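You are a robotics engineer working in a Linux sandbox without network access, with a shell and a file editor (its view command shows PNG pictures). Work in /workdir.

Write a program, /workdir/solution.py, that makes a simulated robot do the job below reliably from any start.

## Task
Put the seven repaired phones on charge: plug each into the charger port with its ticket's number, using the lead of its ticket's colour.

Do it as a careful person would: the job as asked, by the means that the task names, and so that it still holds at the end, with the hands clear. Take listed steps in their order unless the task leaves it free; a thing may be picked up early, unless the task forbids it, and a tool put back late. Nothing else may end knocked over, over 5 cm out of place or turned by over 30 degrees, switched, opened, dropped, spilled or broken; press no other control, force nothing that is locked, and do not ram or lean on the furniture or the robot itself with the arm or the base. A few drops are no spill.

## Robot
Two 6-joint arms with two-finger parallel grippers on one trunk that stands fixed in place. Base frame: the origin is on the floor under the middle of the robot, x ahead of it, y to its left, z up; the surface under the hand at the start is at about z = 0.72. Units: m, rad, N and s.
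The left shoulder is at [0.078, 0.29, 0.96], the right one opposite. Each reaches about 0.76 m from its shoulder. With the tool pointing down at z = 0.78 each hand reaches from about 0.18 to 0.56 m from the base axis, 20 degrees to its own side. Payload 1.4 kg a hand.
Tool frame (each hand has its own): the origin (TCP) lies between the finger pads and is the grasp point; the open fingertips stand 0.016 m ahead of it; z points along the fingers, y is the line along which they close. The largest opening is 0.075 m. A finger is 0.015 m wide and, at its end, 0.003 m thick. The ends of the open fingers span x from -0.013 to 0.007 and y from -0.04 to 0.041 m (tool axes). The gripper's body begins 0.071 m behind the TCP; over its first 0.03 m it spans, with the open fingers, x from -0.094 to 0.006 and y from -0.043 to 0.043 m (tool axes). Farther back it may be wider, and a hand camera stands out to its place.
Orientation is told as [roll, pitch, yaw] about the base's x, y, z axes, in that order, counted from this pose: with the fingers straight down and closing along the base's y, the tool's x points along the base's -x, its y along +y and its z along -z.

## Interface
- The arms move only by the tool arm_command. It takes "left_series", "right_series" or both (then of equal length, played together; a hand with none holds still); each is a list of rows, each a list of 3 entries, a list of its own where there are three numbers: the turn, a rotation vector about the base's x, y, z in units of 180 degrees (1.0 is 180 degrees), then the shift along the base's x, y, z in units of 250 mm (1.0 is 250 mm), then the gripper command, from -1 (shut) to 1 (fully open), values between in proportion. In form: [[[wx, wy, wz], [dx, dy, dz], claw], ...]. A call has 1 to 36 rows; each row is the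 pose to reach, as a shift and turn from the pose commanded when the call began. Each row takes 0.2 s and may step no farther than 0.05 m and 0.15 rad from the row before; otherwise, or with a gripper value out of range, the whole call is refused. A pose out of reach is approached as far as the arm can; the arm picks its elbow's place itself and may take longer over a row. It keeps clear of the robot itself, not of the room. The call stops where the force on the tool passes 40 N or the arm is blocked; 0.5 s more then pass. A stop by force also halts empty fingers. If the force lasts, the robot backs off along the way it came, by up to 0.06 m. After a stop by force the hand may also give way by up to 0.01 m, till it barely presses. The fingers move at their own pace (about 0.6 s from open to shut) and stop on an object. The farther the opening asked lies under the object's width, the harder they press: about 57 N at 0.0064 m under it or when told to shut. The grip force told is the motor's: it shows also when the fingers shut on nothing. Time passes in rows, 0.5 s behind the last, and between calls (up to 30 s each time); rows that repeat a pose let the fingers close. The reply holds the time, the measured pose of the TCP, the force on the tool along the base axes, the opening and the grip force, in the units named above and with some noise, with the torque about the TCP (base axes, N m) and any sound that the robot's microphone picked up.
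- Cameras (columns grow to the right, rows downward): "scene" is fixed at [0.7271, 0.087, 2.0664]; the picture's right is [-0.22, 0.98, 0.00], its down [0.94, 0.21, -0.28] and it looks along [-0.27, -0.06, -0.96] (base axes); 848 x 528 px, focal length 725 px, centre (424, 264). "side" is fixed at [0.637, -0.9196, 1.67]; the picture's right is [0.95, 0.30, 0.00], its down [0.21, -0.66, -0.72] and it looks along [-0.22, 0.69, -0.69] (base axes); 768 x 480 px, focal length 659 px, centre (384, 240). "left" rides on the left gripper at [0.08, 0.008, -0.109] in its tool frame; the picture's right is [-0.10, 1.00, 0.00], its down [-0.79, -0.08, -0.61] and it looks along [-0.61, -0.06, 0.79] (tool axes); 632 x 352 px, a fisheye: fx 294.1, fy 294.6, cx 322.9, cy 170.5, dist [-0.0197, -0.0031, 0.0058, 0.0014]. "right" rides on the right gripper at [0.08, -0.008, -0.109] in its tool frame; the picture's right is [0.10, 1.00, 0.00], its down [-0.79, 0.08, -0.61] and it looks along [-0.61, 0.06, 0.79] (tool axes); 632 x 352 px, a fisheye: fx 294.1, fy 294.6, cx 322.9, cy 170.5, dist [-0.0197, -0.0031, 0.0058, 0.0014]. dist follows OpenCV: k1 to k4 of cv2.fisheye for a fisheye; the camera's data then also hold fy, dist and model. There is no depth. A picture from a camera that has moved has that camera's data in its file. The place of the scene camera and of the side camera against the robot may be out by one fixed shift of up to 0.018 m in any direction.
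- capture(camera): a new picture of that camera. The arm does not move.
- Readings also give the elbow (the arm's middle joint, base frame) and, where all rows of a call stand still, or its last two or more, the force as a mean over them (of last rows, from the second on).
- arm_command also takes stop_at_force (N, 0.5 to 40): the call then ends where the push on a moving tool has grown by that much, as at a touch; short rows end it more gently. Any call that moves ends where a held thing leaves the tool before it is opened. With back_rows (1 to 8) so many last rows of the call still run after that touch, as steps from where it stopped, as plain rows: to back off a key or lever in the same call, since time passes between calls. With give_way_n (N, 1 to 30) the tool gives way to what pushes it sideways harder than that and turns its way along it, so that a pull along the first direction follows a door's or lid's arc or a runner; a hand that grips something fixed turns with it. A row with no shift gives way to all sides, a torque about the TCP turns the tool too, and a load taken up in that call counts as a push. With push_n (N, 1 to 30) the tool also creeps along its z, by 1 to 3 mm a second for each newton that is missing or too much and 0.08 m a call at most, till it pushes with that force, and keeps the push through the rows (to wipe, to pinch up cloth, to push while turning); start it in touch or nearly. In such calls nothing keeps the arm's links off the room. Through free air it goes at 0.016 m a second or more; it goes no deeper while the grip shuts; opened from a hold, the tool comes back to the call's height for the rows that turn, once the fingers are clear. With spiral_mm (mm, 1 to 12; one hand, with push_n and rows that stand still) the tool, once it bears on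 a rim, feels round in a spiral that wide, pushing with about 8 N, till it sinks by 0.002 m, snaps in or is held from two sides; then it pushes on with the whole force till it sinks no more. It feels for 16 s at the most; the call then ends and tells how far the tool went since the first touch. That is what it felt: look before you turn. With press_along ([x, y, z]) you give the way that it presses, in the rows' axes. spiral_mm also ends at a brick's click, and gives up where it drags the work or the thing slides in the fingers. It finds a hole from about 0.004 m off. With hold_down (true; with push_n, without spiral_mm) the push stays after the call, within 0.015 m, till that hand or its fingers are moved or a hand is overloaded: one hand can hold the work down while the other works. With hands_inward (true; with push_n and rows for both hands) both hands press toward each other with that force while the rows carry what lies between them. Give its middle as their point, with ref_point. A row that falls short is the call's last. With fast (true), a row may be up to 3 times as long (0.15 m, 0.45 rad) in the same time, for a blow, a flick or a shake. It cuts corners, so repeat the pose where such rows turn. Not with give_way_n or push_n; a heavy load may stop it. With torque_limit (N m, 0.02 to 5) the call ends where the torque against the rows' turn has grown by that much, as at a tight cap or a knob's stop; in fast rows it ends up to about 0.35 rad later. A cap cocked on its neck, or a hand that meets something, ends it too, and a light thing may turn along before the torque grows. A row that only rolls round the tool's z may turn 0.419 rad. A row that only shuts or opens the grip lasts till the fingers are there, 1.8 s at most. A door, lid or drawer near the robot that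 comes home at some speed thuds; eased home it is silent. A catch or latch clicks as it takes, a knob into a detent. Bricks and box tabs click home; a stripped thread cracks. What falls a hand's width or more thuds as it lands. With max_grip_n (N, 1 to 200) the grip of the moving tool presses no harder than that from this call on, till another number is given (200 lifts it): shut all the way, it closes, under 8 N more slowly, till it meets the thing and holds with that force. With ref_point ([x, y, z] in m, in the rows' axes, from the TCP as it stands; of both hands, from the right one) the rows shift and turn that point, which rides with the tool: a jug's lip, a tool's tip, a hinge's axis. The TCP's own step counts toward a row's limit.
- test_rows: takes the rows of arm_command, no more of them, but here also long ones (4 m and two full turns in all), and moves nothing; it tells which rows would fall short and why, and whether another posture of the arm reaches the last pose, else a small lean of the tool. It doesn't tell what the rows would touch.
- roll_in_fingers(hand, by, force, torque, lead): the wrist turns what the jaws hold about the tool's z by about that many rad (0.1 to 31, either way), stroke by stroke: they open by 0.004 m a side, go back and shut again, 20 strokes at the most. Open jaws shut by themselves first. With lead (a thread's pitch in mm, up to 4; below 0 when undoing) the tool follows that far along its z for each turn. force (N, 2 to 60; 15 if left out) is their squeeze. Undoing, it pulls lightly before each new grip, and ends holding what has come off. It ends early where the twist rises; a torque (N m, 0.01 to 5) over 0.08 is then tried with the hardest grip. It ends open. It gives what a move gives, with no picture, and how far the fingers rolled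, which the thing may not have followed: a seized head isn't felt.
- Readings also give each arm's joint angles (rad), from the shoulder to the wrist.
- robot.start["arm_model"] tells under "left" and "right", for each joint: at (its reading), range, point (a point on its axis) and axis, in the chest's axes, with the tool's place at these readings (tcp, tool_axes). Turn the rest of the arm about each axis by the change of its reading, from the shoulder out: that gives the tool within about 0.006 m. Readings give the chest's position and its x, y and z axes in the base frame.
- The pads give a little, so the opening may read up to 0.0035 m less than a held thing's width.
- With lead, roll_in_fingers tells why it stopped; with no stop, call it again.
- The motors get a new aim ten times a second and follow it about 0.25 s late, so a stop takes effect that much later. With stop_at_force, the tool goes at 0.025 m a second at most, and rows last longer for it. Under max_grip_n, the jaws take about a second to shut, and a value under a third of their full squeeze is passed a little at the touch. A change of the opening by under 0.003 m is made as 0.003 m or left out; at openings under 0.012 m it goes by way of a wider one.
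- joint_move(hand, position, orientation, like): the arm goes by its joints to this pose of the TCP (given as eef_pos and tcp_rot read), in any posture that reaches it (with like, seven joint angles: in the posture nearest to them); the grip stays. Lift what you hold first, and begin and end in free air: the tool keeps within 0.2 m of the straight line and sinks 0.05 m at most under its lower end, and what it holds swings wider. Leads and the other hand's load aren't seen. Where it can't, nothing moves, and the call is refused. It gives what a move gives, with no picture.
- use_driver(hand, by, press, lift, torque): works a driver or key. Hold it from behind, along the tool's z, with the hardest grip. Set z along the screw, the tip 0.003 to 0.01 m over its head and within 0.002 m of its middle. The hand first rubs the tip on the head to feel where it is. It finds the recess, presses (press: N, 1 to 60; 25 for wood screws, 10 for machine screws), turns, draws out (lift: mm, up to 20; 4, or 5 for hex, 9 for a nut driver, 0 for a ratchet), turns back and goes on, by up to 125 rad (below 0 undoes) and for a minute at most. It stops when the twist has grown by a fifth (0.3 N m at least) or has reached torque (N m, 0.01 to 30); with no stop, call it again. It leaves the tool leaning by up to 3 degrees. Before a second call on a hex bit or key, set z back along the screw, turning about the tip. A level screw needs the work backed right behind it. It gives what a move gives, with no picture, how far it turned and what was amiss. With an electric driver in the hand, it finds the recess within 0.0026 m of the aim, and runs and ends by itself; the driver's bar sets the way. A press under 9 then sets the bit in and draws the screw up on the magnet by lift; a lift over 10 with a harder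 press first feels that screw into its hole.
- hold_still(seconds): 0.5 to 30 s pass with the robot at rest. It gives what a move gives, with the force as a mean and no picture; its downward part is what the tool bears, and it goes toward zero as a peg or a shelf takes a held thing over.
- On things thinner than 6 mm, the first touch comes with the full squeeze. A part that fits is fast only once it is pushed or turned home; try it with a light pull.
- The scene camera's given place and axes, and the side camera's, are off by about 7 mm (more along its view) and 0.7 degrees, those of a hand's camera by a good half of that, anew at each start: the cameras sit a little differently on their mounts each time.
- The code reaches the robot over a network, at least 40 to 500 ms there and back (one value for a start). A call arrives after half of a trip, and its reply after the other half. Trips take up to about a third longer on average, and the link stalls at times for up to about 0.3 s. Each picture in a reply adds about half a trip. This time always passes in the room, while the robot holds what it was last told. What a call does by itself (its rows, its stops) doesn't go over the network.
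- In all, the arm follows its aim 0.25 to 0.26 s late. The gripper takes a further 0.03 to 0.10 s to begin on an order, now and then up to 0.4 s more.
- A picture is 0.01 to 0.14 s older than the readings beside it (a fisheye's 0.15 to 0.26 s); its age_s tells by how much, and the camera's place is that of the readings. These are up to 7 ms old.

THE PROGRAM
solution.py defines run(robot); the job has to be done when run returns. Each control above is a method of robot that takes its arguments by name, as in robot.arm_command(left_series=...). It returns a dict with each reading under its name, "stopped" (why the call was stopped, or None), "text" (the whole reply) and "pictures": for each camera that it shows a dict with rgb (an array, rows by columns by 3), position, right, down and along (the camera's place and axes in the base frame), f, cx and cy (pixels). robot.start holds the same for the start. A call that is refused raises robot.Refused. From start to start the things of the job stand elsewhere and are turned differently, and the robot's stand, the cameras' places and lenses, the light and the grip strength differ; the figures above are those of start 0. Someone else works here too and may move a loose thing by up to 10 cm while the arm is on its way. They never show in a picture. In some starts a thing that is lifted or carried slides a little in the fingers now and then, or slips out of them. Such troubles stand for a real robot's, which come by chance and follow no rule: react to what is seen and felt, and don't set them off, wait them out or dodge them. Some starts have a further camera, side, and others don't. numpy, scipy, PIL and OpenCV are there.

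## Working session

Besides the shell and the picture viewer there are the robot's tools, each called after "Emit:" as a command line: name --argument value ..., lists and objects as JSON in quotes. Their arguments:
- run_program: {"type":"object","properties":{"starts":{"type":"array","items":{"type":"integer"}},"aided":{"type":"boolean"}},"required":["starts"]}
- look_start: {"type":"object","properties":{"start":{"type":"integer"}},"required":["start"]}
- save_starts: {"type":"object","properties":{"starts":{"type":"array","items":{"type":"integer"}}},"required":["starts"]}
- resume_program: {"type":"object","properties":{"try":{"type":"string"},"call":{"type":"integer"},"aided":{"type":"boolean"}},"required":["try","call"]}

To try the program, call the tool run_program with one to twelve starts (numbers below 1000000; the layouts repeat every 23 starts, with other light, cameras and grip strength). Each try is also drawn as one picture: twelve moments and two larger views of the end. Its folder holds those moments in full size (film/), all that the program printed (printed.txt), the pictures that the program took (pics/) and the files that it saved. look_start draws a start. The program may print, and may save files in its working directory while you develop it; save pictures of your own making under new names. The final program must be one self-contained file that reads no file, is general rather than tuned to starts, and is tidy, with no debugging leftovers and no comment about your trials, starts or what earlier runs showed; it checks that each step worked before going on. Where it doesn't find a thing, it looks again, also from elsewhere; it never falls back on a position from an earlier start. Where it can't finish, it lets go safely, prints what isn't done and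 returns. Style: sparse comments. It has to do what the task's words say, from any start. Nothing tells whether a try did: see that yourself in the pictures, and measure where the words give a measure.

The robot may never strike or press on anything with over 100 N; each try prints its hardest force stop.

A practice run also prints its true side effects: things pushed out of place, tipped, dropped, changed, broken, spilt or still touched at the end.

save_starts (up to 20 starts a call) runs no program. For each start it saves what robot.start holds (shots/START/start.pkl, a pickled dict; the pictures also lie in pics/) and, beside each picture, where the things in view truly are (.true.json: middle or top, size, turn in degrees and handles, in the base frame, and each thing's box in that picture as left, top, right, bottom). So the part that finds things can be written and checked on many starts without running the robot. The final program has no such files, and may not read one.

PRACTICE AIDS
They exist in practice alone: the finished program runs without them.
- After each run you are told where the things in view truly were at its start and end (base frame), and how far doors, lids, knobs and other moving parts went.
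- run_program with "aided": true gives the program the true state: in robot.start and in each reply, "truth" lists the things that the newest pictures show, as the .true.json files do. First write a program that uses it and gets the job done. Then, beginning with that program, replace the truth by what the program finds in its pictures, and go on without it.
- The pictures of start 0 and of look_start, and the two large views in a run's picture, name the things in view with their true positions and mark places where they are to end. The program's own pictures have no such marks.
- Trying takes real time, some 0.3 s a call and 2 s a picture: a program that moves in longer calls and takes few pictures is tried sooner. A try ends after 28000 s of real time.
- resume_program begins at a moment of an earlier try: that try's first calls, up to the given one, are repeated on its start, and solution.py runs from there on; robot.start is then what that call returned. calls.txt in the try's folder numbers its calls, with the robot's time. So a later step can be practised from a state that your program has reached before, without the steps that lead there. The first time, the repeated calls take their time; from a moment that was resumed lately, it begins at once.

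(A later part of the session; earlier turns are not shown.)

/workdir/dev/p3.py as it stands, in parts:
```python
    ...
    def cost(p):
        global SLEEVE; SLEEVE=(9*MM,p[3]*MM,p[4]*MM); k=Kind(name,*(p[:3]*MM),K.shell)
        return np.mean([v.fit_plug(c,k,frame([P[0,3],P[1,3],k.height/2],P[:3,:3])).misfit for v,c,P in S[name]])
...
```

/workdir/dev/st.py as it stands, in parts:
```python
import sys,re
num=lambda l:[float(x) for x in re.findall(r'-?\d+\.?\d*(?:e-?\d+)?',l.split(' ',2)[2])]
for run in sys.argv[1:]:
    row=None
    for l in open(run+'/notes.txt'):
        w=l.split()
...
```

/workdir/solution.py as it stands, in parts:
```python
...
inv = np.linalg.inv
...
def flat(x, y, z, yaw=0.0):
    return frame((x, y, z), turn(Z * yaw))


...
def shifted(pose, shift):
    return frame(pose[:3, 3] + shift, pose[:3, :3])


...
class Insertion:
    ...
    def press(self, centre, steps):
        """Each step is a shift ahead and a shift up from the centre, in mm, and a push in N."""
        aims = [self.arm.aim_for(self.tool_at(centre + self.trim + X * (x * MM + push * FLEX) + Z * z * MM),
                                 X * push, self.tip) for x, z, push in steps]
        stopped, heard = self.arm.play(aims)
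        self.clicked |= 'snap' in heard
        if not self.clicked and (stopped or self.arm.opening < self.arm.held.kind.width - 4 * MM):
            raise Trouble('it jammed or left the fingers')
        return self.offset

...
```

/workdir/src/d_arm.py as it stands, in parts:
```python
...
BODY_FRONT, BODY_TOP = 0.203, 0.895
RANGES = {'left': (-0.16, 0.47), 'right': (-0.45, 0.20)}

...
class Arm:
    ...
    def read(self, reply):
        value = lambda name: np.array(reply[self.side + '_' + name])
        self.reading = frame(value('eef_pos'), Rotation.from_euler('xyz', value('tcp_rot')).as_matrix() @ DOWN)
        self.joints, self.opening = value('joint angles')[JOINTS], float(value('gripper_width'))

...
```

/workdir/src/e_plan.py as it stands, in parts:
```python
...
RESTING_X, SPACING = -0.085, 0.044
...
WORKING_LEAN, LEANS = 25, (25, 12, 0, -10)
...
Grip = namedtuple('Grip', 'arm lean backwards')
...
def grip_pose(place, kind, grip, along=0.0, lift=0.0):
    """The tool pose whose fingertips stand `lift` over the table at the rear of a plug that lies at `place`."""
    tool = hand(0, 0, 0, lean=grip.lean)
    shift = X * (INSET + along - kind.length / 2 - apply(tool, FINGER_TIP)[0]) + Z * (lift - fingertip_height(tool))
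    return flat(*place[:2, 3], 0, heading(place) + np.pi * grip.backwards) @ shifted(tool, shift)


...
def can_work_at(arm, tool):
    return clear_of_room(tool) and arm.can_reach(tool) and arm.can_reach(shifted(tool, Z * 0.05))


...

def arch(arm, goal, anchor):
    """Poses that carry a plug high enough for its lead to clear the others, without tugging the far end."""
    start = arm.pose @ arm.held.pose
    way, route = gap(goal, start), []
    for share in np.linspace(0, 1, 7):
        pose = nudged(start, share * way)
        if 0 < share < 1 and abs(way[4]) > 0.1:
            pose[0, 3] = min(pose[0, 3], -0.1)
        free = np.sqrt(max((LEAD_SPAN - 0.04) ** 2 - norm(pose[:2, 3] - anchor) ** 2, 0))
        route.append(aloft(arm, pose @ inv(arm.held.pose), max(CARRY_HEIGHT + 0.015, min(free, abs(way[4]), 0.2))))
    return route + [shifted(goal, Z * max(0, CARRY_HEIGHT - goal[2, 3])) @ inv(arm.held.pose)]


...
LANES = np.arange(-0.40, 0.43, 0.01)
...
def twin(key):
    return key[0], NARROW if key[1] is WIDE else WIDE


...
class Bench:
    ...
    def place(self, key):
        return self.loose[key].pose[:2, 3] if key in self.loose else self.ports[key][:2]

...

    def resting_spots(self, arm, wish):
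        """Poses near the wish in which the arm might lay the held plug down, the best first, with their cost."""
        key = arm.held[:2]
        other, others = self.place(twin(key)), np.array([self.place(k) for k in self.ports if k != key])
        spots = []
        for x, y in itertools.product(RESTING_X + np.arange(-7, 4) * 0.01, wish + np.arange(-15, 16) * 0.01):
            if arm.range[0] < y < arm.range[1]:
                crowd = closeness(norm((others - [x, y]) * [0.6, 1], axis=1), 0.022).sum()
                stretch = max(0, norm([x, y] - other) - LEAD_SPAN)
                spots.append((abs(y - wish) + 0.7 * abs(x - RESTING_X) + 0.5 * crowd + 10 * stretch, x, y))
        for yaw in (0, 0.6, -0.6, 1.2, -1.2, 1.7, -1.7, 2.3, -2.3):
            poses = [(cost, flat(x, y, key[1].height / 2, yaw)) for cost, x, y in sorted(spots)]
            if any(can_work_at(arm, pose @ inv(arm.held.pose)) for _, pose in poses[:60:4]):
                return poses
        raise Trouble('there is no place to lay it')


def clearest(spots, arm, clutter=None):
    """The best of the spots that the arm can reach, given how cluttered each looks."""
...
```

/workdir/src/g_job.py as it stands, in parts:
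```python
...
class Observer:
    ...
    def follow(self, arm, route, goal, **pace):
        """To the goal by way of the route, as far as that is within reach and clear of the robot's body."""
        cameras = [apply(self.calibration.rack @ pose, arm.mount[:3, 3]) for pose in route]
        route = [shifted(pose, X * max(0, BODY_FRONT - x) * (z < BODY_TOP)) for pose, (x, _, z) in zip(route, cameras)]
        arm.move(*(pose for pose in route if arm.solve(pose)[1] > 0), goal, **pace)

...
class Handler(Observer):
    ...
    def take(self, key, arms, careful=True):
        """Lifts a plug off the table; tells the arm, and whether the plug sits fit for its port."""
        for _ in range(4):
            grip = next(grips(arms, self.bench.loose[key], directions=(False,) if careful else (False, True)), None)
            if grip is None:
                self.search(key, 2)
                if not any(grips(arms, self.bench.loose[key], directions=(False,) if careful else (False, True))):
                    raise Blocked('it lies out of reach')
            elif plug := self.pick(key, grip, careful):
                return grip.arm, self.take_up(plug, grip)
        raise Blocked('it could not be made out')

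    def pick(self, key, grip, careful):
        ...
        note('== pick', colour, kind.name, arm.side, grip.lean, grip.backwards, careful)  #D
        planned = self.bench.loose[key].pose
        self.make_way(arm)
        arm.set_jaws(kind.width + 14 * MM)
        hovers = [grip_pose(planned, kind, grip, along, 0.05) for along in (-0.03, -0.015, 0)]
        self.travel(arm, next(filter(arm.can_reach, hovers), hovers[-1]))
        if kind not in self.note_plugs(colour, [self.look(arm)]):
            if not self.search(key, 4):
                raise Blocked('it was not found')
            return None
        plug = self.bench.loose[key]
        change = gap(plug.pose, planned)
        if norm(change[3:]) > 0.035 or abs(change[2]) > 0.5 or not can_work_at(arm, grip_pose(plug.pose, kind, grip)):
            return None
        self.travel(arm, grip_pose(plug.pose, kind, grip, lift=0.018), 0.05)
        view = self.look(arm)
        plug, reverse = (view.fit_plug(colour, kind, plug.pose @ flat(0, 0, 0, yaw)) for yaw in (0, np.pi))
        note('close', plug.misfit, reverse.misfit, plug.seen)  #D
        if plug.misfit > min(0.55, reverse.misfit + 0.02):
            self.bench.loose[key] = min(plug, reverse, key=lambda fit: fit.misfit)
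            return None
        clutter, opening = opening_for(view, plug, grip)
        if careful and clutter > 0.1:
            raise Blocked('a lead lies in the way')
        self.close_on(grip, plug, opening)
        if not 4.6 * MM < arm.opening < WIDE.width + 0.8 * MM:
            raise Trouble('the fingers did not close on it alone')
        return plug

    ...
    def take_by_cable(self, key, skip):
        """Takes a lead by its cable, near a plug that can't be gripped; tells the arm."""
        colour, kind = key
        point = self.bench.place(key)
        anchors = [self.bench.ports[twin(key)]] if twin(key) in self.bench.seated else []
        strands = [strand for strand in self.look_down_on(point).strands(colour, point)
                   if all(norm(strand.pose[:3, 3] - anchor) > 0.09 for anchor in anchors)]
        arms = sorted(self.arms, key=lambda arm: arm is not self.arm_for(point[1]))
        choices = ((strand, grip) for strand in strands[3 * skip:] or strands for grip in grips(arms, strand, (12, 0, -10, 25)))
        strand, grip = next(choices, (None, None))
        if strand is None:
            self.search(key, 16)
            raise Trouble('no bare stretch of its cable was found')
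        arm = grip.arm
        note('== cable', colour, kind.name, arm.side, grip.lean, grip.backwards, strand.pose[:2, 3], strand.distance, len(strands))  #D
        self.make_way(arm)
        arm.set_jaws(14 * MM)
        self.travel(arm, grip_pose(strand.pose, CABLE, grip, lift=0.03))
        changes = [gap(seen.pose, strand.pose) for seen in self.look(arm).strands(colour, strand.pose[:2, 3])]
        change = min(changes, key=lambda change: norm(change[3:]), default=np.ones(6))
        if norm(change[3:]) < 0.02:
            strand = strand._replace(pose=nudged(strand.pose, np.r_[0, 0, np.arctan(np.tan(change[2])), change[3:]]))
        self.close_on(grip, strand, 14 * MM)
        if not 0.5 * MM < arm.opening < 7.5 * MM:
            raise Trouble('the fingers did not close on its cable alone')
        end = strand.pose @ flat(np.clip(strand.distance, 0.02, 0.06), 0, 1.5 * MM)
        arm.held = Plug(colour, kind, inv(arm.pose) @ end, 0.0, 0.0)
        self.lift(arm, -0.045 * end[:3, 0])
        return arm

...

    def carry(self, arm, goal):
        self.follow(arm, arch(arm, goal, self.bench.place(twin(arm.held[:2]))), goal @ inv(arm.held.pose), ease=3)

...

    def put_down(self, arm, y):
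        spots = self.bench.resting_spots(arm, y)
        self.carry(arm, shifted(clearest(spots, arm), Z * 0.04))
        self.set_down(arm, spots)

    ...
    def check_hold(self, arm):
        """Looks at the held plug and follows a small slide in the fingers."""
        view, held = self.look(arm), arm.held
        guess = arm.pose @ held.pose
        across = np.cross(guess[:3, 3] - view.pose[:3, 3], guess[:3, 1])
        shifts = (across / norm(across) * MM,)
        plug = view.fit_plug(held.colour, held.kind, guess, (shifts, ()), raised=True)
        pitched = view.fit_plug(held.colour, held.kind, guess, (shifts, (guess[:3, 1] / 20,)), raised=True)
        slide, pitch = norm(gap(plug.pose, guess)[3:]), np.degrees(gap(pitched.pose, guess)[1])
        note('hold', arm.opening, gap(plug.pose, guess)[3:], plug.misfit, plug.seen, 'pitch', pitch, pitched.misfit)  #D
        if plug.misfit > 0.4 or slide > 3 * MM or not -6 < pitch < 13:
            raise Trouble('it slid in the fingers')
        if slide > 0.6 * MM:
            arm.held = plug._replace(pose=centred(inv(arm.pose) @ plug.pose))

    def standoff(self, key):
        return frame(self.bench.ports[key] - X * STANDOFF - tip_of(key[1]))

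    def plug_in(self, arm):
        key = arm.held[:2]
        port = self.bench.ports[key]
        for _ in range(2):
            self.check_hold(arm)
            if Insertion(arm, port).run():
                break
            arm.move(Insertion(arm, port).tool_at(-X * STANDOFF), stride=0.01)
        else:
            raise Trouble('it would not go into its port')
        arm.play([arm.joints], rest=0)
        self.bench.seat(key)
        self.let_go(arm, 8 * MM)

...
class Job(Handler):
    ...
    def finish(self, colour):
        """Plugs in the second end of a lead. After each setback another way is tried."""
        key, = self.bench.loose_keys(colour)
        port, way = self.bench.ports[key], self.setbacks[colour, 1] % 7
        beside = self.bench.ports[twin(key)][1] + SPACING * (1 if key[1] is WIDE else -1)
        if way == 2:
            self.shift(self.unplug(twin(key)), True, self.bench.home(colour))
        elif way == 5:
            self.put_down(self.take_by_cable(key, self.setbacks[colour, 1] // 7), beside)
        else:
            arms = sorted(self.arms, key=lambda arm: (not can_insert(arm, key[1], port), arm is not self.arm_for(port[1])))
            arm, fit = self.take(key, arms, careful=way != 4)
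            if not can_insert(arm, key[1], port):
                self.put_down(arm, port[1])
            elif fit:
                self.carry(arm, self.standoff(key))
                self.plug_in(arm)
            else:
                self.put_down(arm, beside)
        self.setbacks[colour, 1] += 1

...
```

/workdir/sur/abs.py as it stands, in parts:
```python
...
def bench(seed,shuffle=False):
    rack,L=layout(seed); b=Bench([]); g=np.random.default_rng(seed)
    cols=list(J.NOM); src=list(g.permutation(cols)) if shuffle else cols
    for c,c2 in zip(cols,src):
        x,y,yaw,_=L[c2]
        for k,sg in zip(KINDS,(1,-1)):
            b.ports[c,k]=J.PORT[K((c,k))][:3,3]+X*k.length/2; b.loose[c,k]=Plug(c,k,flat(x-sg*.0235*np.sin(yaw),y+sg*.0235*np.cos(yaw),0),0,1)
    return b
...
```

```bash
cd /workdir; cat src/b_rack.py src/c_view.py
```

```text
# ---------------------------------------------------------------- rack

CHARGER = MM * np.array([(0, -107.3, 20.1), (148.6, 107.3, 58.3)])
BASE_FRONT, BASE_ENDS = 14.1 * MM, (-0.3655, 0.4475)
PHONE_Y = [0.157 + 0.08165 * k for k in (3, 2, 1, 0)] + [-0.157 - 0.08165 * k for k in (0, 1, 2)]
TICKET_X, TICKET_Z, TICKET_HALF = 48.1 * MM, 31.45 * MM, (31.5 * MM, 25.4 * MM)


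def charger_port(number):
    return MM * np.array([0, (4 - number) * 28.0, 31.3])


def phone_port(slot):
    return np.array([-0.8 * MM, PHONE_Y[slot], 25.1 * MM])


def ticket_pose(slot, skew):
    return flat(TICKET_X, PHONE_Y[slot], TICKET_Z, skew)


def rack_edges(skews):
    (x0, _, z0), (x1, y, z1) = CHARGER
    lines = [((x0, -y, z0), (x0, y, z0), Z, 24, 'charger'), ((x1, -y, z1), (x1, y, z1), -X, 12, 'charger'),
             ((BASE_FRONT, BASE_ENDS[0], 0), (BASE_FRONT, BASE_ENDS[1], 0), -X, 60, 'base')]
    for s in (1, -1):
        lines += [((x0, s * y, z0), (x0, s * y, z1), -s * Y, 5, 'flank'),
                  ((x0, s * y, z1), (x1, s * y, z1), -s * Y, 8, 'flank')]
    for k, skew in enumerate(skews):
        u, v, _, middle = ticket_pose(k, skew)[:3].T
        lines += rectangle(middle, u * TICKET_HALF[0], v * TICKET_HALF[1], 1, (6, 6), 'ticket %d' % k)
        lines += rectangle(charger_port(k + 1), Y * 6.75 * MM, Z * 2.87 * MM, -1, (3, 1), 'port')
        lines += rectangle(phone_port(k), Y * 4.3 * MM, Z * 1.2 * MM, -1, (3, 1), 'socket')
    return edges_of(lines)


def behind_charger(eye, points):
    ray = eye - points
    a, b = (CHARGER[0] + 0.5 * MM - points) / ray, (CHARGER[1] - 0.5 * MM - points) / ray
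    enter, leave = np.minimum(a, b).max(-1), np.maximum(a, b).min(-1)
    return (enter < leave) & (leave > 0)


def in_sight(edges, lens, pose, hidden):
    eye, points, part = pose[:3, 3], edges.points, edges.part
    ray = eye - points
    face_size = -ray[:, 0] / (ray ** 2).sum(1)
    seen = sample((~hidden).astype(np.float32), lens.project(pose, points)) > 0.99
    seen &= ~behind_charger(eye, points)
    seen &= (part != 'flank') | (ray[:, 1] * points[:, 1] < 0)
    seen &= (part != 'base') | (ray[:, 2] * BASE_FRONT < -ray[:, 0] * 0.017)
    seen &= ((part != 'socket') | (face_size > 3.3)) & ((part != 'port') | (face_size > 1.7))
    return Edges(*(column[seen] for column in edges))


def best_aim(lens, grey, pose, edges, hidden, reach):
    """The turn of the camera, up to `reach` pixels, that best lays the edges on the picture."""
    if len(edges.points) < 10:
        return pose
    uv, normal = edge_normals(lens, pose, edges)
    soft = cv2.GaussianBlur(np.log(grey + 25), (0, 0), 2)
    slope = np.dstack([cv2.Sobel(soft, -1, 1, 0), cv2.Sobel(soft, -1, 0, 1)]) / 8
    slope *= (~hidden / (norm(slope, axis=2) + 0.05))[..., None]
    angles = np.arange(-reach, reach + 1, 2) / lens.focal[0]
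    turns = np.array(list(itertools.product(angles, angles, angles[::2])))
    flow = np.array([lens.project(pose @ frame(axes=turn(d)), edges.points) - uv for d in 1e-4 * np.eye(3)]) / 1e-4
    score = (sample(slope, uv + np.einsum('tk,knd->tnd', turns, flow)) * normal).sum((1, 2))
    return pose @ frame(axes=turn(turns[score.argmax()]))


def track_rack(lens, grey, pose, edges, hidden, spread, reach):
    guess = best_aim(lens, grey, pose, in_sight(edges, lens, pose, hidden), hidden, reach) if reach else pose
    return fit_edges(lens, grey, pose, in_sight(edges, lens, guess, hidden), spread, guess=guess)


def find_rack(lens, grey, pose, edges, hidden):
    """Searches the whole table for the rack's pattern of light and dark; `pose` is in the base frame."""
    cell, corner = 0.008, np.array([-0.06, -0.42, 0])
    x, y = np.meshgrid(np.arange(corner[0], 0.17, cell), np.arange(corner[1], 0.5, cell), indexing='ij')
    pattern = np.zeros(x.shape, np.float32)
    pattern[(x < -0.02) | (y < BASE_ENDS[0] - 0.015) | (y > BASE_ENDS[1] + 0.015)] = 0.5
    pattern[(x > 0) & (x < 0.14) & (y > BASE_ENDS[0]) & (y < BASE_ENDS[1]) & (abs(y) > 0.14)] = -1
    pattern[(x > 0.01) & (x < 0.15) & (abs(y) < 0.09)] = 1
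    for middle in PHONE_Y:
        pattern[(abs(x - TICKET_X) < TICKET_HALF[0]) & (abs(y - middle) < TICKET_HALF[1])] = 1
    light = np.log(grey + 8)
    level = np.percentile(light[:150][~hidden[:150]], [8, 60]).mean()
    light = cv2.GaussianBlur((np.tanh(4 * (light - level)) * ~hidden).astype(np.float32), (0, 0), 1.5)
    x, y = np.meshgrid(np.arange(0.2, 0.95, cell), np.arange(-0.85, 0.85, cell), indexing='ij')
    grid, tilts, found = np.dstack([x, y, np.full(x.shape, TICKET_Z)]), np.radians([-6, -3, 0, 3, 6]), []
    for yaw, roll, pitch in itertools.product(np.radians(np.arange(-20, 21, 4)), tilts, tilts):
        camera = inv(flat(0, 0, TABLE_HEIGHT, yaw)) @ nudged(pose, np.r_[roll, pitch, 0, 0, 0, 0])
        match = cv2.matchTemplate(sample(light, lens.project(camera, grid)), pattern, cv2.TM_CCORR)
        at = np.unravel_index(match.argmax(), match.shape)
        found.append((match[at], shifted(camera, corner - grid[at] * [1, 1, 0])))
    fits = []
    for _, camera in sorted(found, key=lambda item: -item[0])[:4]:
        for reach in (10, 0):
            fit = track_rack(lens, grey, camera, edges, hidden, (0.06, 0.03), reach)
            camera = fit.pose
        fits.append(fit)
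    return max(fits, key=lambda fit: fit.matched)


# ---------------------------------------------------------------- leads in a picture

HUES = {'green': -2.6, 'yellow': -1.53, 'orange': -0.75, 'red': 0.0, 'purple': 1.18, 'blue': 2.03}
LEAST_SATURATION = [0.3 if colour == 'green' else 0.42 for colour in HUES]
COLOURS = list(HUES) + ['white']
TABLE_ZONE = ((-0.34, 0.008), (-0.48, 0.56))

Kind = namedtuple('Kind', 'name length width height shell')
WIDE = Kind('wide', 25 * MM, 15.5 * MM, 7.6 * MM, 10 * MM)
NARROW = Kind('narrow', 22 * MM, 11.5 * MM, 6.4 * MM, 6.5 * MM)
KINDS = (WIDE, NARROW)
CABLE = Kind('cable', 17 * MM, 3.8 * MM, 3.8 * MM, 0)
SLEEVE = (9 * MM, 3.6 * MM, 2.6 * MM)

Plug = namedtuple('Plug', 'colour kind pose misfit seen')
Strand = namedtuple('Strand', 'kind pose distance')


def hue_of(tone):
    """Nearest hue and saturation of colours that are given relative to the table's."""
    hue = np.arctan2(tone[..., 2] - tone[..., 1], tone[..., 0] - tone[..., 1])
    nearest = np.cos(hue[..., None] - np.array(list(HUES.values()), np.float32)).argmax(-1)
    return nearest, np.ptp(tone, axis=-1) / (tone.max(-1) + 0.05)


def plug_solids(kind):
    """Corners of a plug's body, top face, sleeve and metal shell; the origin is the body's middle."""
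    box = np.array(list(itertools.product((1, -1), repeat=3))) / 2
    ring = np.array([(0, np.cos(a), np.sin(a)) for a in np.arange(8) * np.pi / 4])
    body, end = box * kind[1:4], X * kind.length / 2
    sleeve = np.vstack([ring * SLEEVE[1] - end, ring * SLEEVE[2] - end - X * SLEEVE[0]])
    shell = box * [kind.shell, 0.72 * kind.width, 0.5 * kind.height] + end + X * kind.shell / 2
    return body, body[::2], sleeve, shell


def outside(corners, pixels):
    """Signed distance of pixels from the convex outline of the corners."""
    hull = corners[cv2.convexHull(corners.astype(np.float32), returnPoints=False)[:, 0]]
    side = np.roll(hull, -1, 0) - hull
    normal = side[:, ::-1] * [1, -1] / (norm(side, axis=1, keepdims=True) + 1e-9)
    return (pixels @ normal.T - (hull * normal).sum(1)).max(1)


class View:
    """A hand camera's picture, with the camera's pose in the rack's frame."""

    def __init__(self, lens, rgb, pose, fingers):
        self.lens, self.rgb, self.pose, self.fingers = lens, rgb, pose, fingers
        rays = lens.rays @ pose[:3, :3].T
        ground = pose[:3, 3] - rays * (pose[2, 3] / np.minimum(rays[..., 2:], -1e-3))
        self.open = ~grown(fingers, 1)
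        self.below_ports = ground[..., 0] * pose[2, 3] < 0.018 * (ground[..., 0] - pose[0, 3])
        self.table = self.open.copy()
        for axis, (low, high) in enumerate(TABLE_ZONE):
            self.table &= (ground[..., axis] > low) & (ground[..., axis] < high)
        middle = self.table & (ground[..., 0] > -0.24) & (ground[..., 1] > -0.4) & (ground[..., 1] < 0.48)
        self.tone = self.relative_to_table(rgb, middle if middle.sum() > 500 else ~fingers)
        nearest, saturation = hue_of(self.tone)
        lit = ramp(self.tone.max(2), 0.2, 0.35)
        strong = grown((saturation * lit > np.take(LEAST_SATURATION, nearest)) & ~fingers, 2)
        tint = ramp(saturation, 0.04, 0.65) * lit * strong
        self.share = {colour: (tint * (nearest == k)).astype(np.float32) for k, colour in enumerate(HUES)}
        red, green, blue = cv2.split(self.tone)
        pale = ramp((blue - red) / (blue + 0.05), 0.03, 0.15) * ramp(blue / (green + 0.01), 0.9, 0.98) * ~strong
        self.pale = pale * ramp(blue, 0.28, 0.42)
        self.share['white'] = (pale * ramp(blue, 0.4, 0.8) + ramp(blue, 1.15, 1.75) * ~strong) / 2
        self.leads = sum(self.share.values())

    def relative_to_table(self, rgb, where):
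        usual = np.median(rgb[where], 0)
        plain = self.table & (abs(np.log((rgb + 1.0) / usual)).max(2) < 0.35)
        small = np.where(plain[..., None], rgb, usual).astype(np.uint8)[::4, ::4]
        local = cv2.resize(cv2.medianBlur(np.ascontiguousarray(small), 19).astype(np.float32), rgb.shape[1::-1])
        return rgb / (cv2.GaussianBlur(local, (0, 0), 8) + 1)

    def project(self, points):
        return self.lens.project(self.pose, points)

    def at(self, image, points):
        return sample(image.astype(np.float32, copy=False), self.project(points))

    def fit_plug(self, colour, kind, guess, moves=((X * MM, Y * MM), (Z / 20,)), raised=False):
        """Lays a plug's outline on the picture; other leads and the fingers may hide part of it."""
        solids, levels, image = plug_solids(kind), (1, 0, 1, 0), self.share[colour]
        known = (self.open if raised else self.table) * (1 - ramp(self.leads - image, 0.2, 0.6))
        if colour == 'white' and raised:
            levels, image, known = (1, 0, 1, 0.3), self.pale, known * self.below_ports
        elif colour == 'white':
            levels = (0.55, 1, 0.9, 0.25)
        steps = np.array([np.r_[0, 0, 0, d] for d in moves[0]] + [np.r_[w, 0, 0, 0] for w in moves[1]])
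        state = np.zeros(len(steps))
        outline = lambda v, solid: self.project(apply(nudged(guess, v @ steps), solid))
        for margin in (4 * MM, 2.5 * MM):
            box = outline(state, solids[0] + np.sign(solids[0]) * [margin, margin, margin / 3])
            region = cv2.fillConvexPoly(np.zeros(known.shape, np.uint8), cv2.convexHull(box.round().astype(np.int32)), 1)
            rows, columns = np.nonzero(region * known)
            if len(rows) < 40:
                return Plug(colour, kind, guess, 9.0, 0.0)
            pixels, weight, share = np.c_[columns, rows], known[rows, columns], image[rows, columns]

            def cover(v):
                model = np.max([level * (0.5 - 0.5 * np.tanh(outside(outline(v, solid), pixels)))
                                for solid, level in zip(solids, levels) if level], 0)
                return model * np.clip((weight * model) @ share / ((weight * model) @ model + 1e-6), 0.7, 1.05)

            state = least_squares(lambda v: np.r_[weight * (cover(v) - share), 0.05 * v], state,
                                  max_nfev=12, xtol=0.01, ftol=1e-3).x
        model, body = cover(state), outline(state, solids[0])
        misfit = weight @ (model - share) ** 2 / (weight @ model ** 2 + 1)
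        seen = weight[outside(body, pixels) < 0].sum() / cv2.contourArea(cv2.convexHull(body.astype(np.float32)))
        return Plug(colour, kind, nudged(guess, state @ steps), misfit, min(seen, 1.0))

    def plugs(self, colour):
        """Fits of both kinds at every spot where a plug of this colour may lie on the table."""
        cell, zone = 1.5 * MM, TABLE_ZONE
        x, y = np.meshgrid(np.arange(*zone[0], cell), np.arange(*zone[1], cell), indexing='ij')
        own = ramp(self.share[colour], 0.1, 0.6) * self.table
        layers = [self.at(own, np.dstack([x, y, 0 * x + z * MM])) for z in (1.2, 3.5, 5.8)]
        solid, low = np.min(layers, 0), layers[1]
        blobs = cv2.GaussianBlur(solid, (0, 0), 3.5 * MM / cell)
        peaks = np.argwhere((blobs > 0.5) & (blobs == cv2.dilate(blobs, np.ones((11, 11)))))
        inner = np.array(list(itertools.product((-8, -4, 0, 4, 8), (-4, 0, 4))))
        outer = np.array([(a, b) for a in (-8, -3, 3, 8) for b in (-10.5, 10.5)] + [(16, -4), (16, 0), (16, 4)]
                         + [(-17, 7), (-17, -7)])
        tail = np.array([(-15, 0), (-18, 0), (-21, 0), (-24, 0)])
        yaws = np.arange(36) * np.pi / 18
        spin = np.array([turn(Z * a)[:2, :2] for a in yaws]) * MM / cell
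        shifts = np.array(list(itertools.product(range(-4, 5, 2), repeat=2)))
        found = []
        for peak in sorted(peaks, key=lambda p: -blobs[tuple(p)])[:10]:
            def mean(image, points):
                cells = peak + shifts[:, None, None] + np.einsum('yab,nb->yna', spin, points)
                return sample(image, cells[..., ::-1]).mean(-1)

            score = mean(solid, inner) - mean(solid, outer) + 0.5 * mean(low, tail)
            s, a = np.unravel_index(score.argmax(), score.shape)
            spot = np.array(zone)[:, 0] + (peak + shifts[s]) * cell
            if score[s, a] > 0.6 and all(norm(spot - fits[0].pose[:2, 3]) > 0.012 for fits in found):
                found.append([self.fit_plug(colour, kind, flat(*spot, kind.height / 2, yaws[a])) for kind in KINDS])
        return found

    def strands(self, colour, point):
        """Where this lead lies bare enough for the fingers, by the distance along it from a point.

        Each strand heads along the lead toward that point."""
        span = np.arange(-150, 151)
        points = np.dstack([*np.meshgrid(point[0] + span * MM, point[1] + span * MM, indexing='ij'),
                            np.full((len(span),) * 2, 2 * MM)])
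        own = self.at(ramp(self.share[colour], 0.1, 0.5) * self.table, points)
        busy = self.at(np.maximum(ramp(self.leads, 0.25, 0.6), ~self.table), points)
        foreign = self.at(ramp(self.leads - self.share[colour], 0.25, 0.6), points)
        u, v = np.mgrid[-15:16, -15:16]
        yaws, line, score = np.arange(18) * np.pi / 18, [], []
        mean = lambda image, patch: cv2.filter2D(image, -1, patch / patch.sum())
        for yaw in yaws:
            along, across = abs(u * np.cos(yaw) + v * np.sin(yaw)), abs(v * np.cos(yaw) - u * np.sin(yaw))
            between, under = (along < 9) & (across < 6), (along < 9) & (across > 5) & (across < 12)
            line.append(mean(own, (along < 8) & (across < 1.2)) - 1.5 * mean(foreign, between))
            score.append(line[-1] - 4 * mean(busy, under) - 4 * mean(foreign, between))
        score = np.array(score)
        trace = grown(np.max(line, 0) > 0.35, 5)
        if not trace.any():
            return []
        apart = np.where(trace, np.hypot(*np.meshgrid(span, span)), np.inf)
        distance, reached = np.full(trace.shape, np.inf), apart == apart.min()
        for step in range(0, 300, 2):
            distance[reached] = np.minimum(distance[reached], apart.min() + step)
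            reached = grown(reached, 2) & trace
        distance = np.where(np.isinf(distance), 300 + apart, distance)
        best = score.max(0)
        strands = []
        for cell in np.argwhere((best > 0.6) & (best >= cv2.dilate(best, np.ones((5, 5)))))[:, :, None]:
            yaw = yaws[score[:, cell[0, 0], cell[1, 0]].argmax()]
            ends = (cell + np.outer([np.cos(yaw), np.sin(yaw)], [5, -5])).round().astype(int).clip(0, len(span) - 1)
            yaw += np.pi * np.less(*distance[tuple(ends)][::-1])
            strands.append(Strand(CABLE, flat(*points[tuple(cell[:, 0])], yaw), distance[tuple(cell[:, 0])] * MM))
        return sorted(strands, key=lambda strand: strand.distance)

    def clutter(self, pose, xs, ys, ignore=None):
        """The share of a patch, given in mm in the pose's axes, that leads cover or that can't be seen."""
        x, y = np.meshgrid(xs, ys)
        points = apply(flat(*pose[:2, 3], 2 * MM, heading(pose)), MM * np.dstack([x, y, 0 * x]))
        leads = self.at(self.leads - self.share.get(ignore, 0), points)
        return np.mean(ramp(leads, 0.25, 0.6) + 0.3 * (1 - self.at(self.open, points)))


# ---------------------------------------------------------------- tickets

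GLYPHS = """
....###.... ...####.... ...#####... ......###.. ..#######.. ....###.... .#########.
..#####.... ..#######.. ..#######.. .....####.. .########.. ...######.. .#########.
.######.... .###..###.. .###..###.. ....#####.. .###....... ..###.###.. ......####.
..#.###.... .###...###. ..#....###. ....#####.. .###....... .###....... ......###..
....###.... .......##.. .......##.. ...##.###.. .###.###... .###....... ......###..
....###.... ......###.. ....#####.. ..###.###.. .########.. .#######... .....###...
....###.... .....###... ....####... ..##..###.. .#########. .########.. .....###...
....###.... ....####... ....#####.. .##...###.. ..#....###. .###...###. ....###....
....###.... ...###..... .......###. .##...###.. .......###. .###...###. ....###....
....###.... ..###...... .##....###. ########### .......###. .###...###. ...###.....
....###.... ..###...... .###..####. ......####. .###...###. .###...##.. ...###.....
.#########. .#########. .########.. ......###.. ..#######.. ..#######.. ...###.....
.#########. .#########. ..######... .......##.. ..######... ...#####... ...###.....
"""
DIGITS = np.array([[[c == '#' for c in word] for word in line.split()]
                   for line in GLYPHS.strip().splitlines()], float).swapaxes(0, 1)

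Ticket = namedtuple('Ticket', 'colour number skew clarity')


def read_ticket(view, slot):
    """Colour, number and skew of one ticket, or None where it can't be made out."""
    pose = ticket_pose(slot, 0)
    edges = edges_of(rectangle(pose[:3, 3], X * TICKET_HALF[0], Y * TICKET_HALF[1], 1, (8, 8), 'ticket'))
    hidden = view.at(grown(view.fingers, 2), edges.points) > 0
    if hidden.any() or behind_charger(view.pose[:3, 3], edges.points).any():
        return None
    uv, normal = edge_normals(view.lens, view.pose, edges)
    offset, clear = edge_offsets(grey_of(view.rgb), uv, normal, 3)
    moves = (np.cross(Z, edges.points - pose[:3, 3]), X, Y, edges.bright)
    slope = np.array([((view.project(edges.points + 1e-4 * m) - uv) * normal).sum(1) / 1e-4 for m in moves]).T
    skew = np.linalg.lstsq(slope * clear[:, None], offset * clear, rcond=None)[0][0]
    x, y = np.meshgrid(np.arange(13, -26, -1) * MM, np.arange(19, -20, -1) * MM, indexing='ij')
    patch = view.at(view.tone, apply(ticket_pose(slot, skew), np.dstack([x, y, 0 * x])))
    paper = np.median(patch[:, [0, -1]], (0, 1))
    ink = norm(patch - paper, axis=2)[:, 3:-3].reshape(13, 3, 11, 3).mean((1, 3))
    likeness = np.array([np.corrcoef(ink.ravel(), digit.ravel())[0, 1] for digit in DIGITS])
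    second, best = np.sort(likeness)[-2:]
    if not (best > 0.7 and best - second > 0.05):
        return None
    nearest, saturation = hue_of(paper)
    return Ticket(COLOURS[nearest] if saturation > 0.38 else 'white', likeness.argmax() + 1, skew, best)
```

```bash
cd /workdir; python3 - <<'E'
import re
def sub(f,a,b):
    s=open(f).read(); assert s.count(a)==1,(f,a,s.count(a)); open(f,'w').write(s.replace(a,b))
sub('src/d_arm.py',"RANGES = {'left': (-0.16, 0.47), 'right': (-0.45, 0.20)}","RANGES = {'left': (-0.26, 0.47), 'right': (-0.45, 0.30)}")
sub('src/e_plan.py','''def arch(arm, goal, anchor):''','''def arch(arm, goal, anchor, top):''')
sub('src/e_plan.py','min(free, abs(way[4]), 0.2)','min(free, abs(way[4]), top)')
sub('src/e_plan.py','''    def resting_spots(self, arm, wish):
        """Poses near the wish in which the arm might lay the held plug down, the best first, with their cost."""
        key = arm.held[:2]
''','''    def resting_spots(self, arm, wish, taker=None):
        """Poses near the wish in which the arm might lay the held plug down for the taker, with their cost."""
        key, taker = arm.held[:2], taker or arm
        grip = Grip(taker, WORKING_LEAN, False)
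        lanes = [y for y in LANES if can_work_at(taker, grip_pose(flat(RESTING_X + 0.02, y, 0), key[1], grip))]
        low, high = arm.range if taker is arm or not lanes else (lanes[0] + 0.01, lanes[-1] - 0.01)
        wish = np.clip(wish, low, high)
''')
sub('src/e_plan.py','if arm.range[0] < y < arm.range[1]:','if low <= y <= high:')
sub('src/g_job.py','''    def carry(self, arm, goal):
        self.follow(arm, arch(arm, goal, self.bench.place(twin(arm.held[:2]))), goal @ inv(arm.held.pose), ease=3)''','''    def carry(self, arm, goal, top):
        self.follow(arm, arch(arm, goal, self.bench.place(twin(arm.held[:2])), top), goal @ inv(arm.held.pose), ease=3)''')
sub('src/g_job.py','''    def put_down(self, arm, y):
        spots = self.bench.resting_spots(arm, y)
        self.carry(arm, shifted(clearest(spots, arm), Z * 0.04))''','''    def put_down(self, arm, y, taker=None):
        spots = self.bench.resting_spots(arm, y, taker)
        self.carry(arm, shifted(clearest(spots, arm), Z * 0.04), 0)''')
sub('src/g_job.py','''                self.put_down(arm, port[1])
            elif fit:
                self.carry(arm, self.standoff(key))''','''                self.put_down(arm, beside, arms[0])
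            elif fit:
                self.carry(arm, self.standoff(key), 0.2)''')
E
cat > dev/sm.py <<'E'
# compact story of a run: sm.py [from-to] runs...
import sys,re
lo,hi=0,1e9
SH={'a lead lies in the way':'WAY','it was not found':'NOTFOUND','the fingers did not close on it alone':'ALONE','it slid in the fingers':'SLID','it would not go into its port':'NOGO','the fingers did not close on its cable alone':'CALONE','it jammed or left the fingers':'JAM','it could not be made out':'UNCLEAR','it lies out of reach':'REACH'}
for run in sys.argv[1:]:
    if not run.startswith('runs'): lo,hi=map(int,run.split('-')); continue
    out='# '+run
    for l in open(run+'/notes.txt'):
        l=l.strip(); w=l.split(); n=int(w[0])
        if not lo<=n<=hi: continue
        if w[1]=='####': out+=' | %d %s%s'%(n,w[3][0].upper(),'' if w[4]=='None' else '@%d'%round(float(w[4])*100))
        elif w[1]=='==':
            if w[2]=='pick': out+=' %s%s'%(w[4][0],w[5][0])+('' if w[6]=='25' else 'L'+w[6])+('b' if w[7]=='True' else '')+('' if w[8]=='True' else 'x')
            else: out+=' %d:%s-%s%s'%(n,w[2].upper(),w[3][0].upper(),w[4][0])
        elif w[1]=='try': out+='.'
        elif w[1]=='!!': t=' '.join(w[5:]); out+='!'+SH.get(t,t)
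        elif w[1]=='STOP': out+='(STOP%d %s)'%(n,' '.join(w[3:7]))
        elif w[1]=='heard:': out+='+' if 'snap' in l else '<'+' '.join(w[2:])+'>'
        elif w[1]=='put': v=re.findall(r'-?\d+\.?\d*',l[l.index('['):l.index(']')]); out+='>%d,%d'%(float(v[0])/10,round(float(v[1])/10))
    print(out+' END %d'%n)
E
dev/build.sh; wc solution.py; cat dev/racks.pkl | python3 -c "
import pickle,sys,numpy as np
r=pickle.load(sys.stdin.buffer)
print(type(r)); 
for k in r: print(k, np.round(r[k],3) if np.ndim(r[k])==1 else np.round(r[k][:2,3],3))" | head -30
```

```text
 1605  9860 80694 solution.py
<class 'dict'>
0 [ 0.496 -0.059  0.003  0.012]
1 [ 0.447  0.038  0.003 -0.018]
2 [ 0.534 -0.013 -0.001  0.004]
3 [ 0.443 -0.069  0.001 -0.02 ]
4 [ 0.494 -0.108  0.001  0.035]
5 [0.487 0.043 0.002 0.024]
6 [ 0.535 -0.161 -0.    -0.006]
7 [ 0.541 -0.112  0.     0.027]
8 [ 0.537 -0.006 -0.001  0.054]
9 [ 0.443 -0.028  0.004 -0.06 ]
10 [ 0.498 -0.021  0.001 -0.031]
11 [ 0.53  -0.072 -0.    -0.024]
12 [ 0.445 -0.113  0.002  0.02 ]
13 [ 0.538 -0.058  0.     0.023]
14 [ 0.555 -0.16   0.003  0.013]
15 [ 0.532 -0.067 -0.001 -0.009]
16 [ 0.478 -0.019 -0.002 -0.014]
17 [ 0.494 -0.066  0.002 -0.001]
18 [ 0.457 -0.161  0.004  0.011]
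19 [ 0.483 -0.018 -0.001 -0.021]
20 [ 0.54   0.031  0.002 -0.01 ]
21 [ 0.543 -0.055  0.001  0.024]
22 [ 0.43  -0.069 -0.001 -0.031]
```

Emit:
run_program --starts '[0,1,2,6]' --aided true

```text
start 0: the program crashed; ended at 84 s after 36 calls; force stops 0; side effects: none; picture: runs/021_start0/film.png
truly, at the start (base frame, m): green lead middle [0.288, 0.076, 0.723]; wide green plug middle [0.422, 0.114, 0.724], turned -84.0 degrees; narrow green plug middle [0.404, 0.071, 0.723], turned -79.0 degrees; red lead middle [0.22, 0.374, 0.722]; wide red plug middle [0.358, 0.35, 0.724], turned -112.0 degrees; narrow red plug middle [0.318, 0.309, 0.724], turned -98.0 degrees; white lead middle [0.3, -0.048, 0.723]; wide white plug middle [0.419, -0.081, 0.724], turned -115.0 degrees; narrow white plug middle [0.407, -0.126, 0.723], turned -119.0 degrees; purple lead middle [0.265, -0.359, 0.722]; wide purple plug middle [0.383, -0.308, 0.724], turned -77.0 degrees; narrow purple plug middle [0.394, -0.355, 0.723], turned -77.0 degrees; yellow lead middle [0.309, -0.175, 0.722]; wide yellow plug middle [0.438, -0.183, 0.724], turned -104.0 degrees; narrow yellow plug middle [0.426, -0.229, 0.723], turned -104.0 degrees; blue lead middle [0.286, 0.268, 0.723]
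truly, at the end (base frame, m): green lead middle [0.288, 0.076, 0.723]; wide green plug middle [0.422, 0.114, 0.724], turned -84.0 degrees; narrow green plug middle [0.404, 0.071, 0.723], turned -79.0 degrees; red lead middle [0.22, 0.374, 0.722]; wide red plug middle [0.358, 0.35, 0.724], turned -112.0 degrees; narrow red plug middle [0.318, 0.309, 0.724], turned -98.0 degrees; white lead middle [0.262, -0.519, 0.723]; wide white plug middle [0.354, -0.512, 0.724], turned -101.0 degrees; narrow white plug middle [0.404, -0.488, 0.724], turned -87.0 degrees; purple lead middle [0.265, -0.359, 0.722]; wide purple plug middle [0.383, -0.308, 0.724], turned -77.0 degrees; narrow purple plug middle [0.394, -0.355, 0.723], turned -77.0 degrees; yellow lead middle [0.309, -0.175, 0.722]; wide yellow plug middle [0.438, -0.183, 0.724], turned -104.0 degrees; narrow yellow plug middle [0.426, -0.229, 0.723], turned -104.0 degrees; blue lead middle [0.286, 0.268, 0.723]
real 98 s
Traceback (most recent call last):
  File "solution.py", line 1602, in run
    try: _run(_ROBOT[0])
         ~~~~^^^^^^^^^^^
  File "solution.py", line 1572, in run
    job.work()
    ~~~~~~~~^^
  File "solution.py", line 1563, in work
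    self.take_turn(colours)
    ~~~~~~~~~~~~~~^^^^^^^^^
  File "solution.py", line 1524, in take_turn
    colour, lane = self.bench.next_shift(loose) if loose else (inmost, None)
                   ~~~~~~~~~~~~~~~~~~~~~^^^^^^^
  File "solution.py", line 944, in next_shift
    for price, lane in self.lanes_for(colour, lies[k], lies[:k] + lies[k + 1:], may_detour):
                       ~~~~~~~~~~~~~~^^^^^^^^^^^^^^^^^^^^^^^^^^^^^^^^^^^^^^^^^^^^^^^^^^^^^^
  File "solution.py", line 925, in lanes_for
    lanes = [(cost, lane) for cost, lane in self.free_lanes(others, arms) if abs(lane - here) > 0.04][:4] * may_detour
            ~~~~~~~~~~~~~~~~~~~~~~~~~~~~~~~~~~~~~~~~~~~~~~~~~~~~~~~~~~~~~~~~~~~~~~~~~~~~~~~~~~~~~~~~~~~~~~^~~~~~~~~~~~
TypeError: can't multiply sequence by non-int of type 'numpy.bool'

start 1: the program crashed; ended at 87 s after 36 calls; force stops 0; side effects: none; picture: runs/021_start1/film.png
truly, at the start (base frame, m): green lead middle [0.2, 0.175, 0.722]; wide green plug middle [0.321, 0.22, 0.724], turned -80.0 degrees; narrow green plug middle [0.327, 0.178, 0.724], turned -74.0 degrees; red lead middle [0.153, 0.412, 0.721]; wide red plug middle [0.277, 0.448, 0.724], turned -84.0 degrees; narrow red plug middle [0.281, 0.4, 0.723], turned -84.0 degrees; white lead middle [0.224, -0.042, 0.722]; wide white plug middle [0.351, -0.021, 0.724], turned -91.0 degrees; narrow white plug middle [0.35, -0.069, 0.723], turned -91.0 degrees; purple lead middle [0.186, -0.318, 0.722]; wide purple plug middle [0.284, -0.235, 0.724], turned -61.0 degrees; narrow purple plug middle [0.308, -0.277, 0.723], turned -61.0 degrees; yellow lead middle [0.242, -0.166, 0.722]; wide yellow plug middle [0.371, -0.168, 0.724], turned -102.0 degrees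; narrow yellow plug middle [0.361, -0.215, 0.723], turned -102.0 degrees; blue lead middle [0.256, 0.3, 0.722]
truly, at the end (base frame, m): green lead middle [0.2, 0.175, 0.722]; wide green plug middle [0.321, 0.22, 0.724], turned -80.0 degrees; narrow green plug middle [0.327, 0.178, 0.724], turned -74.0 degrees; red lead middle [0.153, 0.412, 0.721]; wide red plug middle [0.277, 0.448, 0.724], turned -84.0 degrees; narrow red plug middle [0.281, 0.4, 0.723], turned -84.0 degrees; white lead middle [0.224, -0.042, 0.722]; wide white plug middle [0.351, -0.021, 0.724], turned -91.0 degrees; narrow white plug middle [0.35, -0.069, 0.723], turned -91.0 degrees; purple lead middle [0.238, -0.449, 0.722]; wide purple plug middle [0.328, -0.388, 0.724], turned -71.0 degrees; narrow purple plug middle [0.362, -0.382, 0.723], turned -55.0 degrees; yellow lead middle [0.242, -0.166, 0.722]; wide yellow plug middle [0.371, -0.168, 0.724], turned -102.0 degrees; narrow yellow plug middle [0.361, -0.215, 0.723], turned -101.0 degrees; blue lead middle [0.256, 0.3, 0.722]
real 100 s
Traceback (most recent call last):
  File "solution.py", line 1602, in run
    try: _run(_ROBOT[0])
         ~~~~^^^^^^^^^^^
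  File "solution.py", line 1572, in run
    job.work()
    ~~~~~~~~^^
  File "solution.py", line 1563, in work
    self.take_turn(colours)
    ~~~~~~~~~~~~~~^^^^^^^^^
  File "solution.py", line 1524, in take_turn
    colour, lane = self.bench.next_shift(loose) if loose else (inmost, None)
                   ~~~~~~~~~~~~~~~~~~~~~^^^^^^^
  File "solution.py", line 944, in next_shift
    for price, lane in self.lanes_for(colour, lies[k], lies[:k] + lies[k + 1:], may_detour):
                       ~~~~~~~~~~~~~~^^^^^^^^^^^^^^^^^^^^^^^^^^^^^^^^^^^^^^^^^^^^^^^^^^^^^^
  File "solution.py", line 925, in lanes_for
    lanes = [(cost, lane) for cost, lane in self.free_lanes(others, arms) if abs(lane - here) > 0.04][:4] * may_detour
            ~~~~~~~~~~~~~~~~~~~~~~~~~~~~~~~~~~~~~~~~~~~~~~~~~~~~~~~~~~~~~~~~~~~~~~~~~~~~~~~~~~~~~~~~~~~~~~^~~~~~~~~~~~
TypeError: can't multiply sequence by non-int of type 'numpy.bool'

start 2: the program crashed; ended at 94 s after 36 calls; force stops 0; side effects: none; picture: runs/021_start2/film.png
truly, at the start (base frame, m): green lead middle [0.339, 0.097, 0.723]; wide green plug middle [0.447, 0.168, 0.724], turned -68.0 degrees; narrow green plug middle [0.465, 0.123, 0.723], turned -67.0 degrees; red lead middle [0.317, 0.309, 0.722]; wide red plug middle [0.421, 0.385, 0.724], turned -65.0 degrees; narrow red plug middle [0.442, 0.342, 0.723], turned -66.0 degrees; white lead middle [0.352, -0.051, 0.723]; wide white plug middle [0.472, -0.067, 0.724], turned -110.0 degrees; narrow white plug middle [0.472, -0.116, 0.723], turned -111.0 degrees; purple lead middle [0.373, -0.338, 0.722]; wide purple plug middle [0.49, -0.284, 0.724], turned -76.0 degrees; narrow purple plug middle [0.502, -0.331, 0.723], turned -76.0 degrees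; yellow lead middle [0.368, -0.213, 0.722]; wide yellow plug middle [0.488, -0.166, 0.724], turned -79.0 degrees; narrow yellow plug middle [0.497, -0.214, 0.723], turned -80.0 degrees; blue lead middle [0.323, 0.277, 0.723]
truly, at the end (base frame, m): green lead middle [0.339, 0.097, 0.723]; wide green plug middle [0.447, 0.168, 0.724], turned -68.0 degrees; narrow green plug middle [0.465, 0.123, 0.723], turned -67.0 degrees; red lead middle [0.317, 0.308, 0.722]; wide red plug middle [0.421, 0.385, 0.724], turned -65.0 degrees; narrow red plug middle [0.442, 0.342, 0.723], turned -65.0 degrees; white lead middle [0.352, -0.051, 0.723]; wide white plug middle [0.472, -0.067, 0.724], turned -110.0 degrees; narrow white plug middle [0.472, -0.116, 0.723], turned -111.0 degrees; purple lead middle [0.373, -0.338, 0.722]; wide purple plug middle [0.49, -0.284, 0.724], turned -76.0 degrees; narrow purple plug middle [0.502, -0.331, 0.723], turned -76.0 degrees; yellow lead middle [0.368, -0.213, 0.722]; wide yellow plug middle [0.488, -0.166, 0.724], turned -79.0 degrees; narrow yellow plug middle [0.497, -0.214, 0.723], turned -80.0 degrees; blue lead middle [0.332, 0.184, 0.724]
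real 106 s
Traceback (most recent call last):
  File "solution.py", line 1602, in run
    try: _run(_ROBOT[0])
         ~~~~^^^^^^^^^^^
  File "solution.py", line 1572, in run
    job.work()
    ~~~~~~~~^^
  File "solution.py", line 1563, in work
    self.take_turn(colours)
    ~~~~~~~~~~~~~~^^^^^^^^^
  File "solution.py", line 1524, in take_turn
    colour, lane = self.bench.next_shift(loose) if loose else (inmost, None)
                   ~~~~~~~~~~~~~~~~~~~~~^^^^^^^
  File "solution.py", line 944, in next_shift
    for price, lane in self.lanes_for(colour, lies[k], lies[:k] + lies[k + 1:], may_detour):
                       ~~~~~~~~~~~~~~^^^^^^^^^^^^^^^^^^^^^^^^^^^^^^^^^^^^^^^^^^^^^^^^^^^^^^
  File "solution.py", line 925, in lanes_for
    lanes = [(cost, lane) for cost, lane in self.free_lanes(others, arms) if abs(lane - here) > 0.04][:4] * may_detour
            ~~~~~~~~~~~~~~~~~~~~~~~~~~~~~~~~~~~~~~~~~~~~~~~~~~~~~~~~~~~~~~~~~~~~~~~~~~~~~~~~~~~~~~~~~~~~~~^~~~~~~~~~~~
TypeError: can't multiply sequence by non-int of type 'numpy.bool'

start 6: the program crashed; ended at 84 s after 36 calls; force stops 0; side effects: none; picture: runs/021_start6/film.png
truly, at the start (base frame, m): green lead middle [0.331, -0.053, 0.722]; wide green plug middle [0.438, 0.018, 0.724], turned -65.0 degrees; narrow green plug middle [0.454, -0.019, 0.723], turned -73.0 degrees; red lead middle [0.351, 0.241, 0.723]; wide red plug middle [0.475, 0.271, 0.724], turned -89.0 degrees; narrow red plug middle [0.481, 0.222, 0.724], turned -90.0 degrees; white lead middle [0.3, -0.245, 0.723]; wide white plug middle [0.427, -0.206, 0.724], turned -81.0 degrees; narrow white plug middle [0.424, -0.25, 0.723], turned -84.0 degrees; purple lead middle [0.336, -0.487, 0.722]; wide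 purple plug middle [0.45, -0.425, 0.724], turned -72.0 degrees; narrow purple plug middle [0.464, -0.471, 0.723], turned -72.0 degrees; yellow lead middle [0.359, -0.317, 0.723]; wide yellow plug middle [0.488, -0.322, 0.724], turned -104.0 degrees; narrow yellow plug middle [0.478, -0.369, 0.723], turned -104.0 degrees; blue lead middle [0.38, 0.216, 0.724]
truly, at the end (base frame, m): green lead middle [0.331, -0.053, 0.722]; wide green plug middle [0.438, 0.019, 0.724], turned -65.0 degrees; narrow green plug middle [0.454, -0.019, 0.723], turned -73.0 degrees; red lead middle [0.43, 0.104, 0.723]; wide red plug middle [0.484, 0.222, 0.731], turned -34.0 degrees; narrow red plug middle [0.486, 0.208, 0.723], turned -12.0 degrees; white lead middle [0.3, -0.245, 0.723]; wide white plug middle [0.427, -0.206, 0.724], turned -81.0 degrees; narrow white plug middle [0.424, -0.25, 0.723], turned -84.0 degrees; purple lead middle [0.336, -0.487, 0.722]; wide purple plug middle [0.45, -0.425, 0.724], turned -72.0 degrees; narrow purple plug middle [0.464, -0.471, 0.723], turned -72.0 degrees; yellow lead middle [0.359, -0.317, 0.723]; wide yellow plug middle [0.488, -0.322, 0.724], turned -104.0 degrees; narrow yellow plug middle [0.478, -0.369, 0.723], turned -104.0 degrees; blue lead middle [0.311, 0.034, 0.724]
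real 105 s
Traceback (most recent call last):
  File "solution.py", line 1602, in run
    try: _run(_ROBOT[0])
         ~~~~^^^^^^^^^^^
  File "solution.py", line 1572, in run
    job.work()
    ~~~~~~~~^^
  File "solution.py", line 1563, in work
    self.take_turn(colours)
    ~~~~~~~~~~~~~~^^^^^^^^^
  File "solution.py", line 1524, in take_turn
    colour, lane = self.bench.next_shift(loose) if loose else (inmost, None)
                   ~~~~~~~~~~~~~~~~~~~~~^^^^^^^
  File "solution.py", line 944, in next_shift
    for price, lane in self.lanes_for(colour, lies[k], lies[:k] + lies[k + 1:], may_detour):
                       ~~~~~~~~~~~~~~^^^^^^^^^^^^^^^^^^^^^^^^^^^^^^^^^^^^^^^^^^^^^^^^^^^^^^
  File "solution.py", line 925, in lanes_for
    lanes = [(cost, lane) for cost, lane in self.free_lanes(others, arms) if abs(lane - here) > 0.04][:4] * may_detour
            ~~~~~~~~~~~~~~~~~~~~~~~~~~~~~~~~~~~~~~~~~~~~~~~~~~~~~~~~~~~~~~~~~~~~~~~~~~~~~~~~~~~~~~~~~~~~~~^~~~~~~~~~~~
TypeError: can't multiply sequence by non-int of type 'numpy.bool'
```

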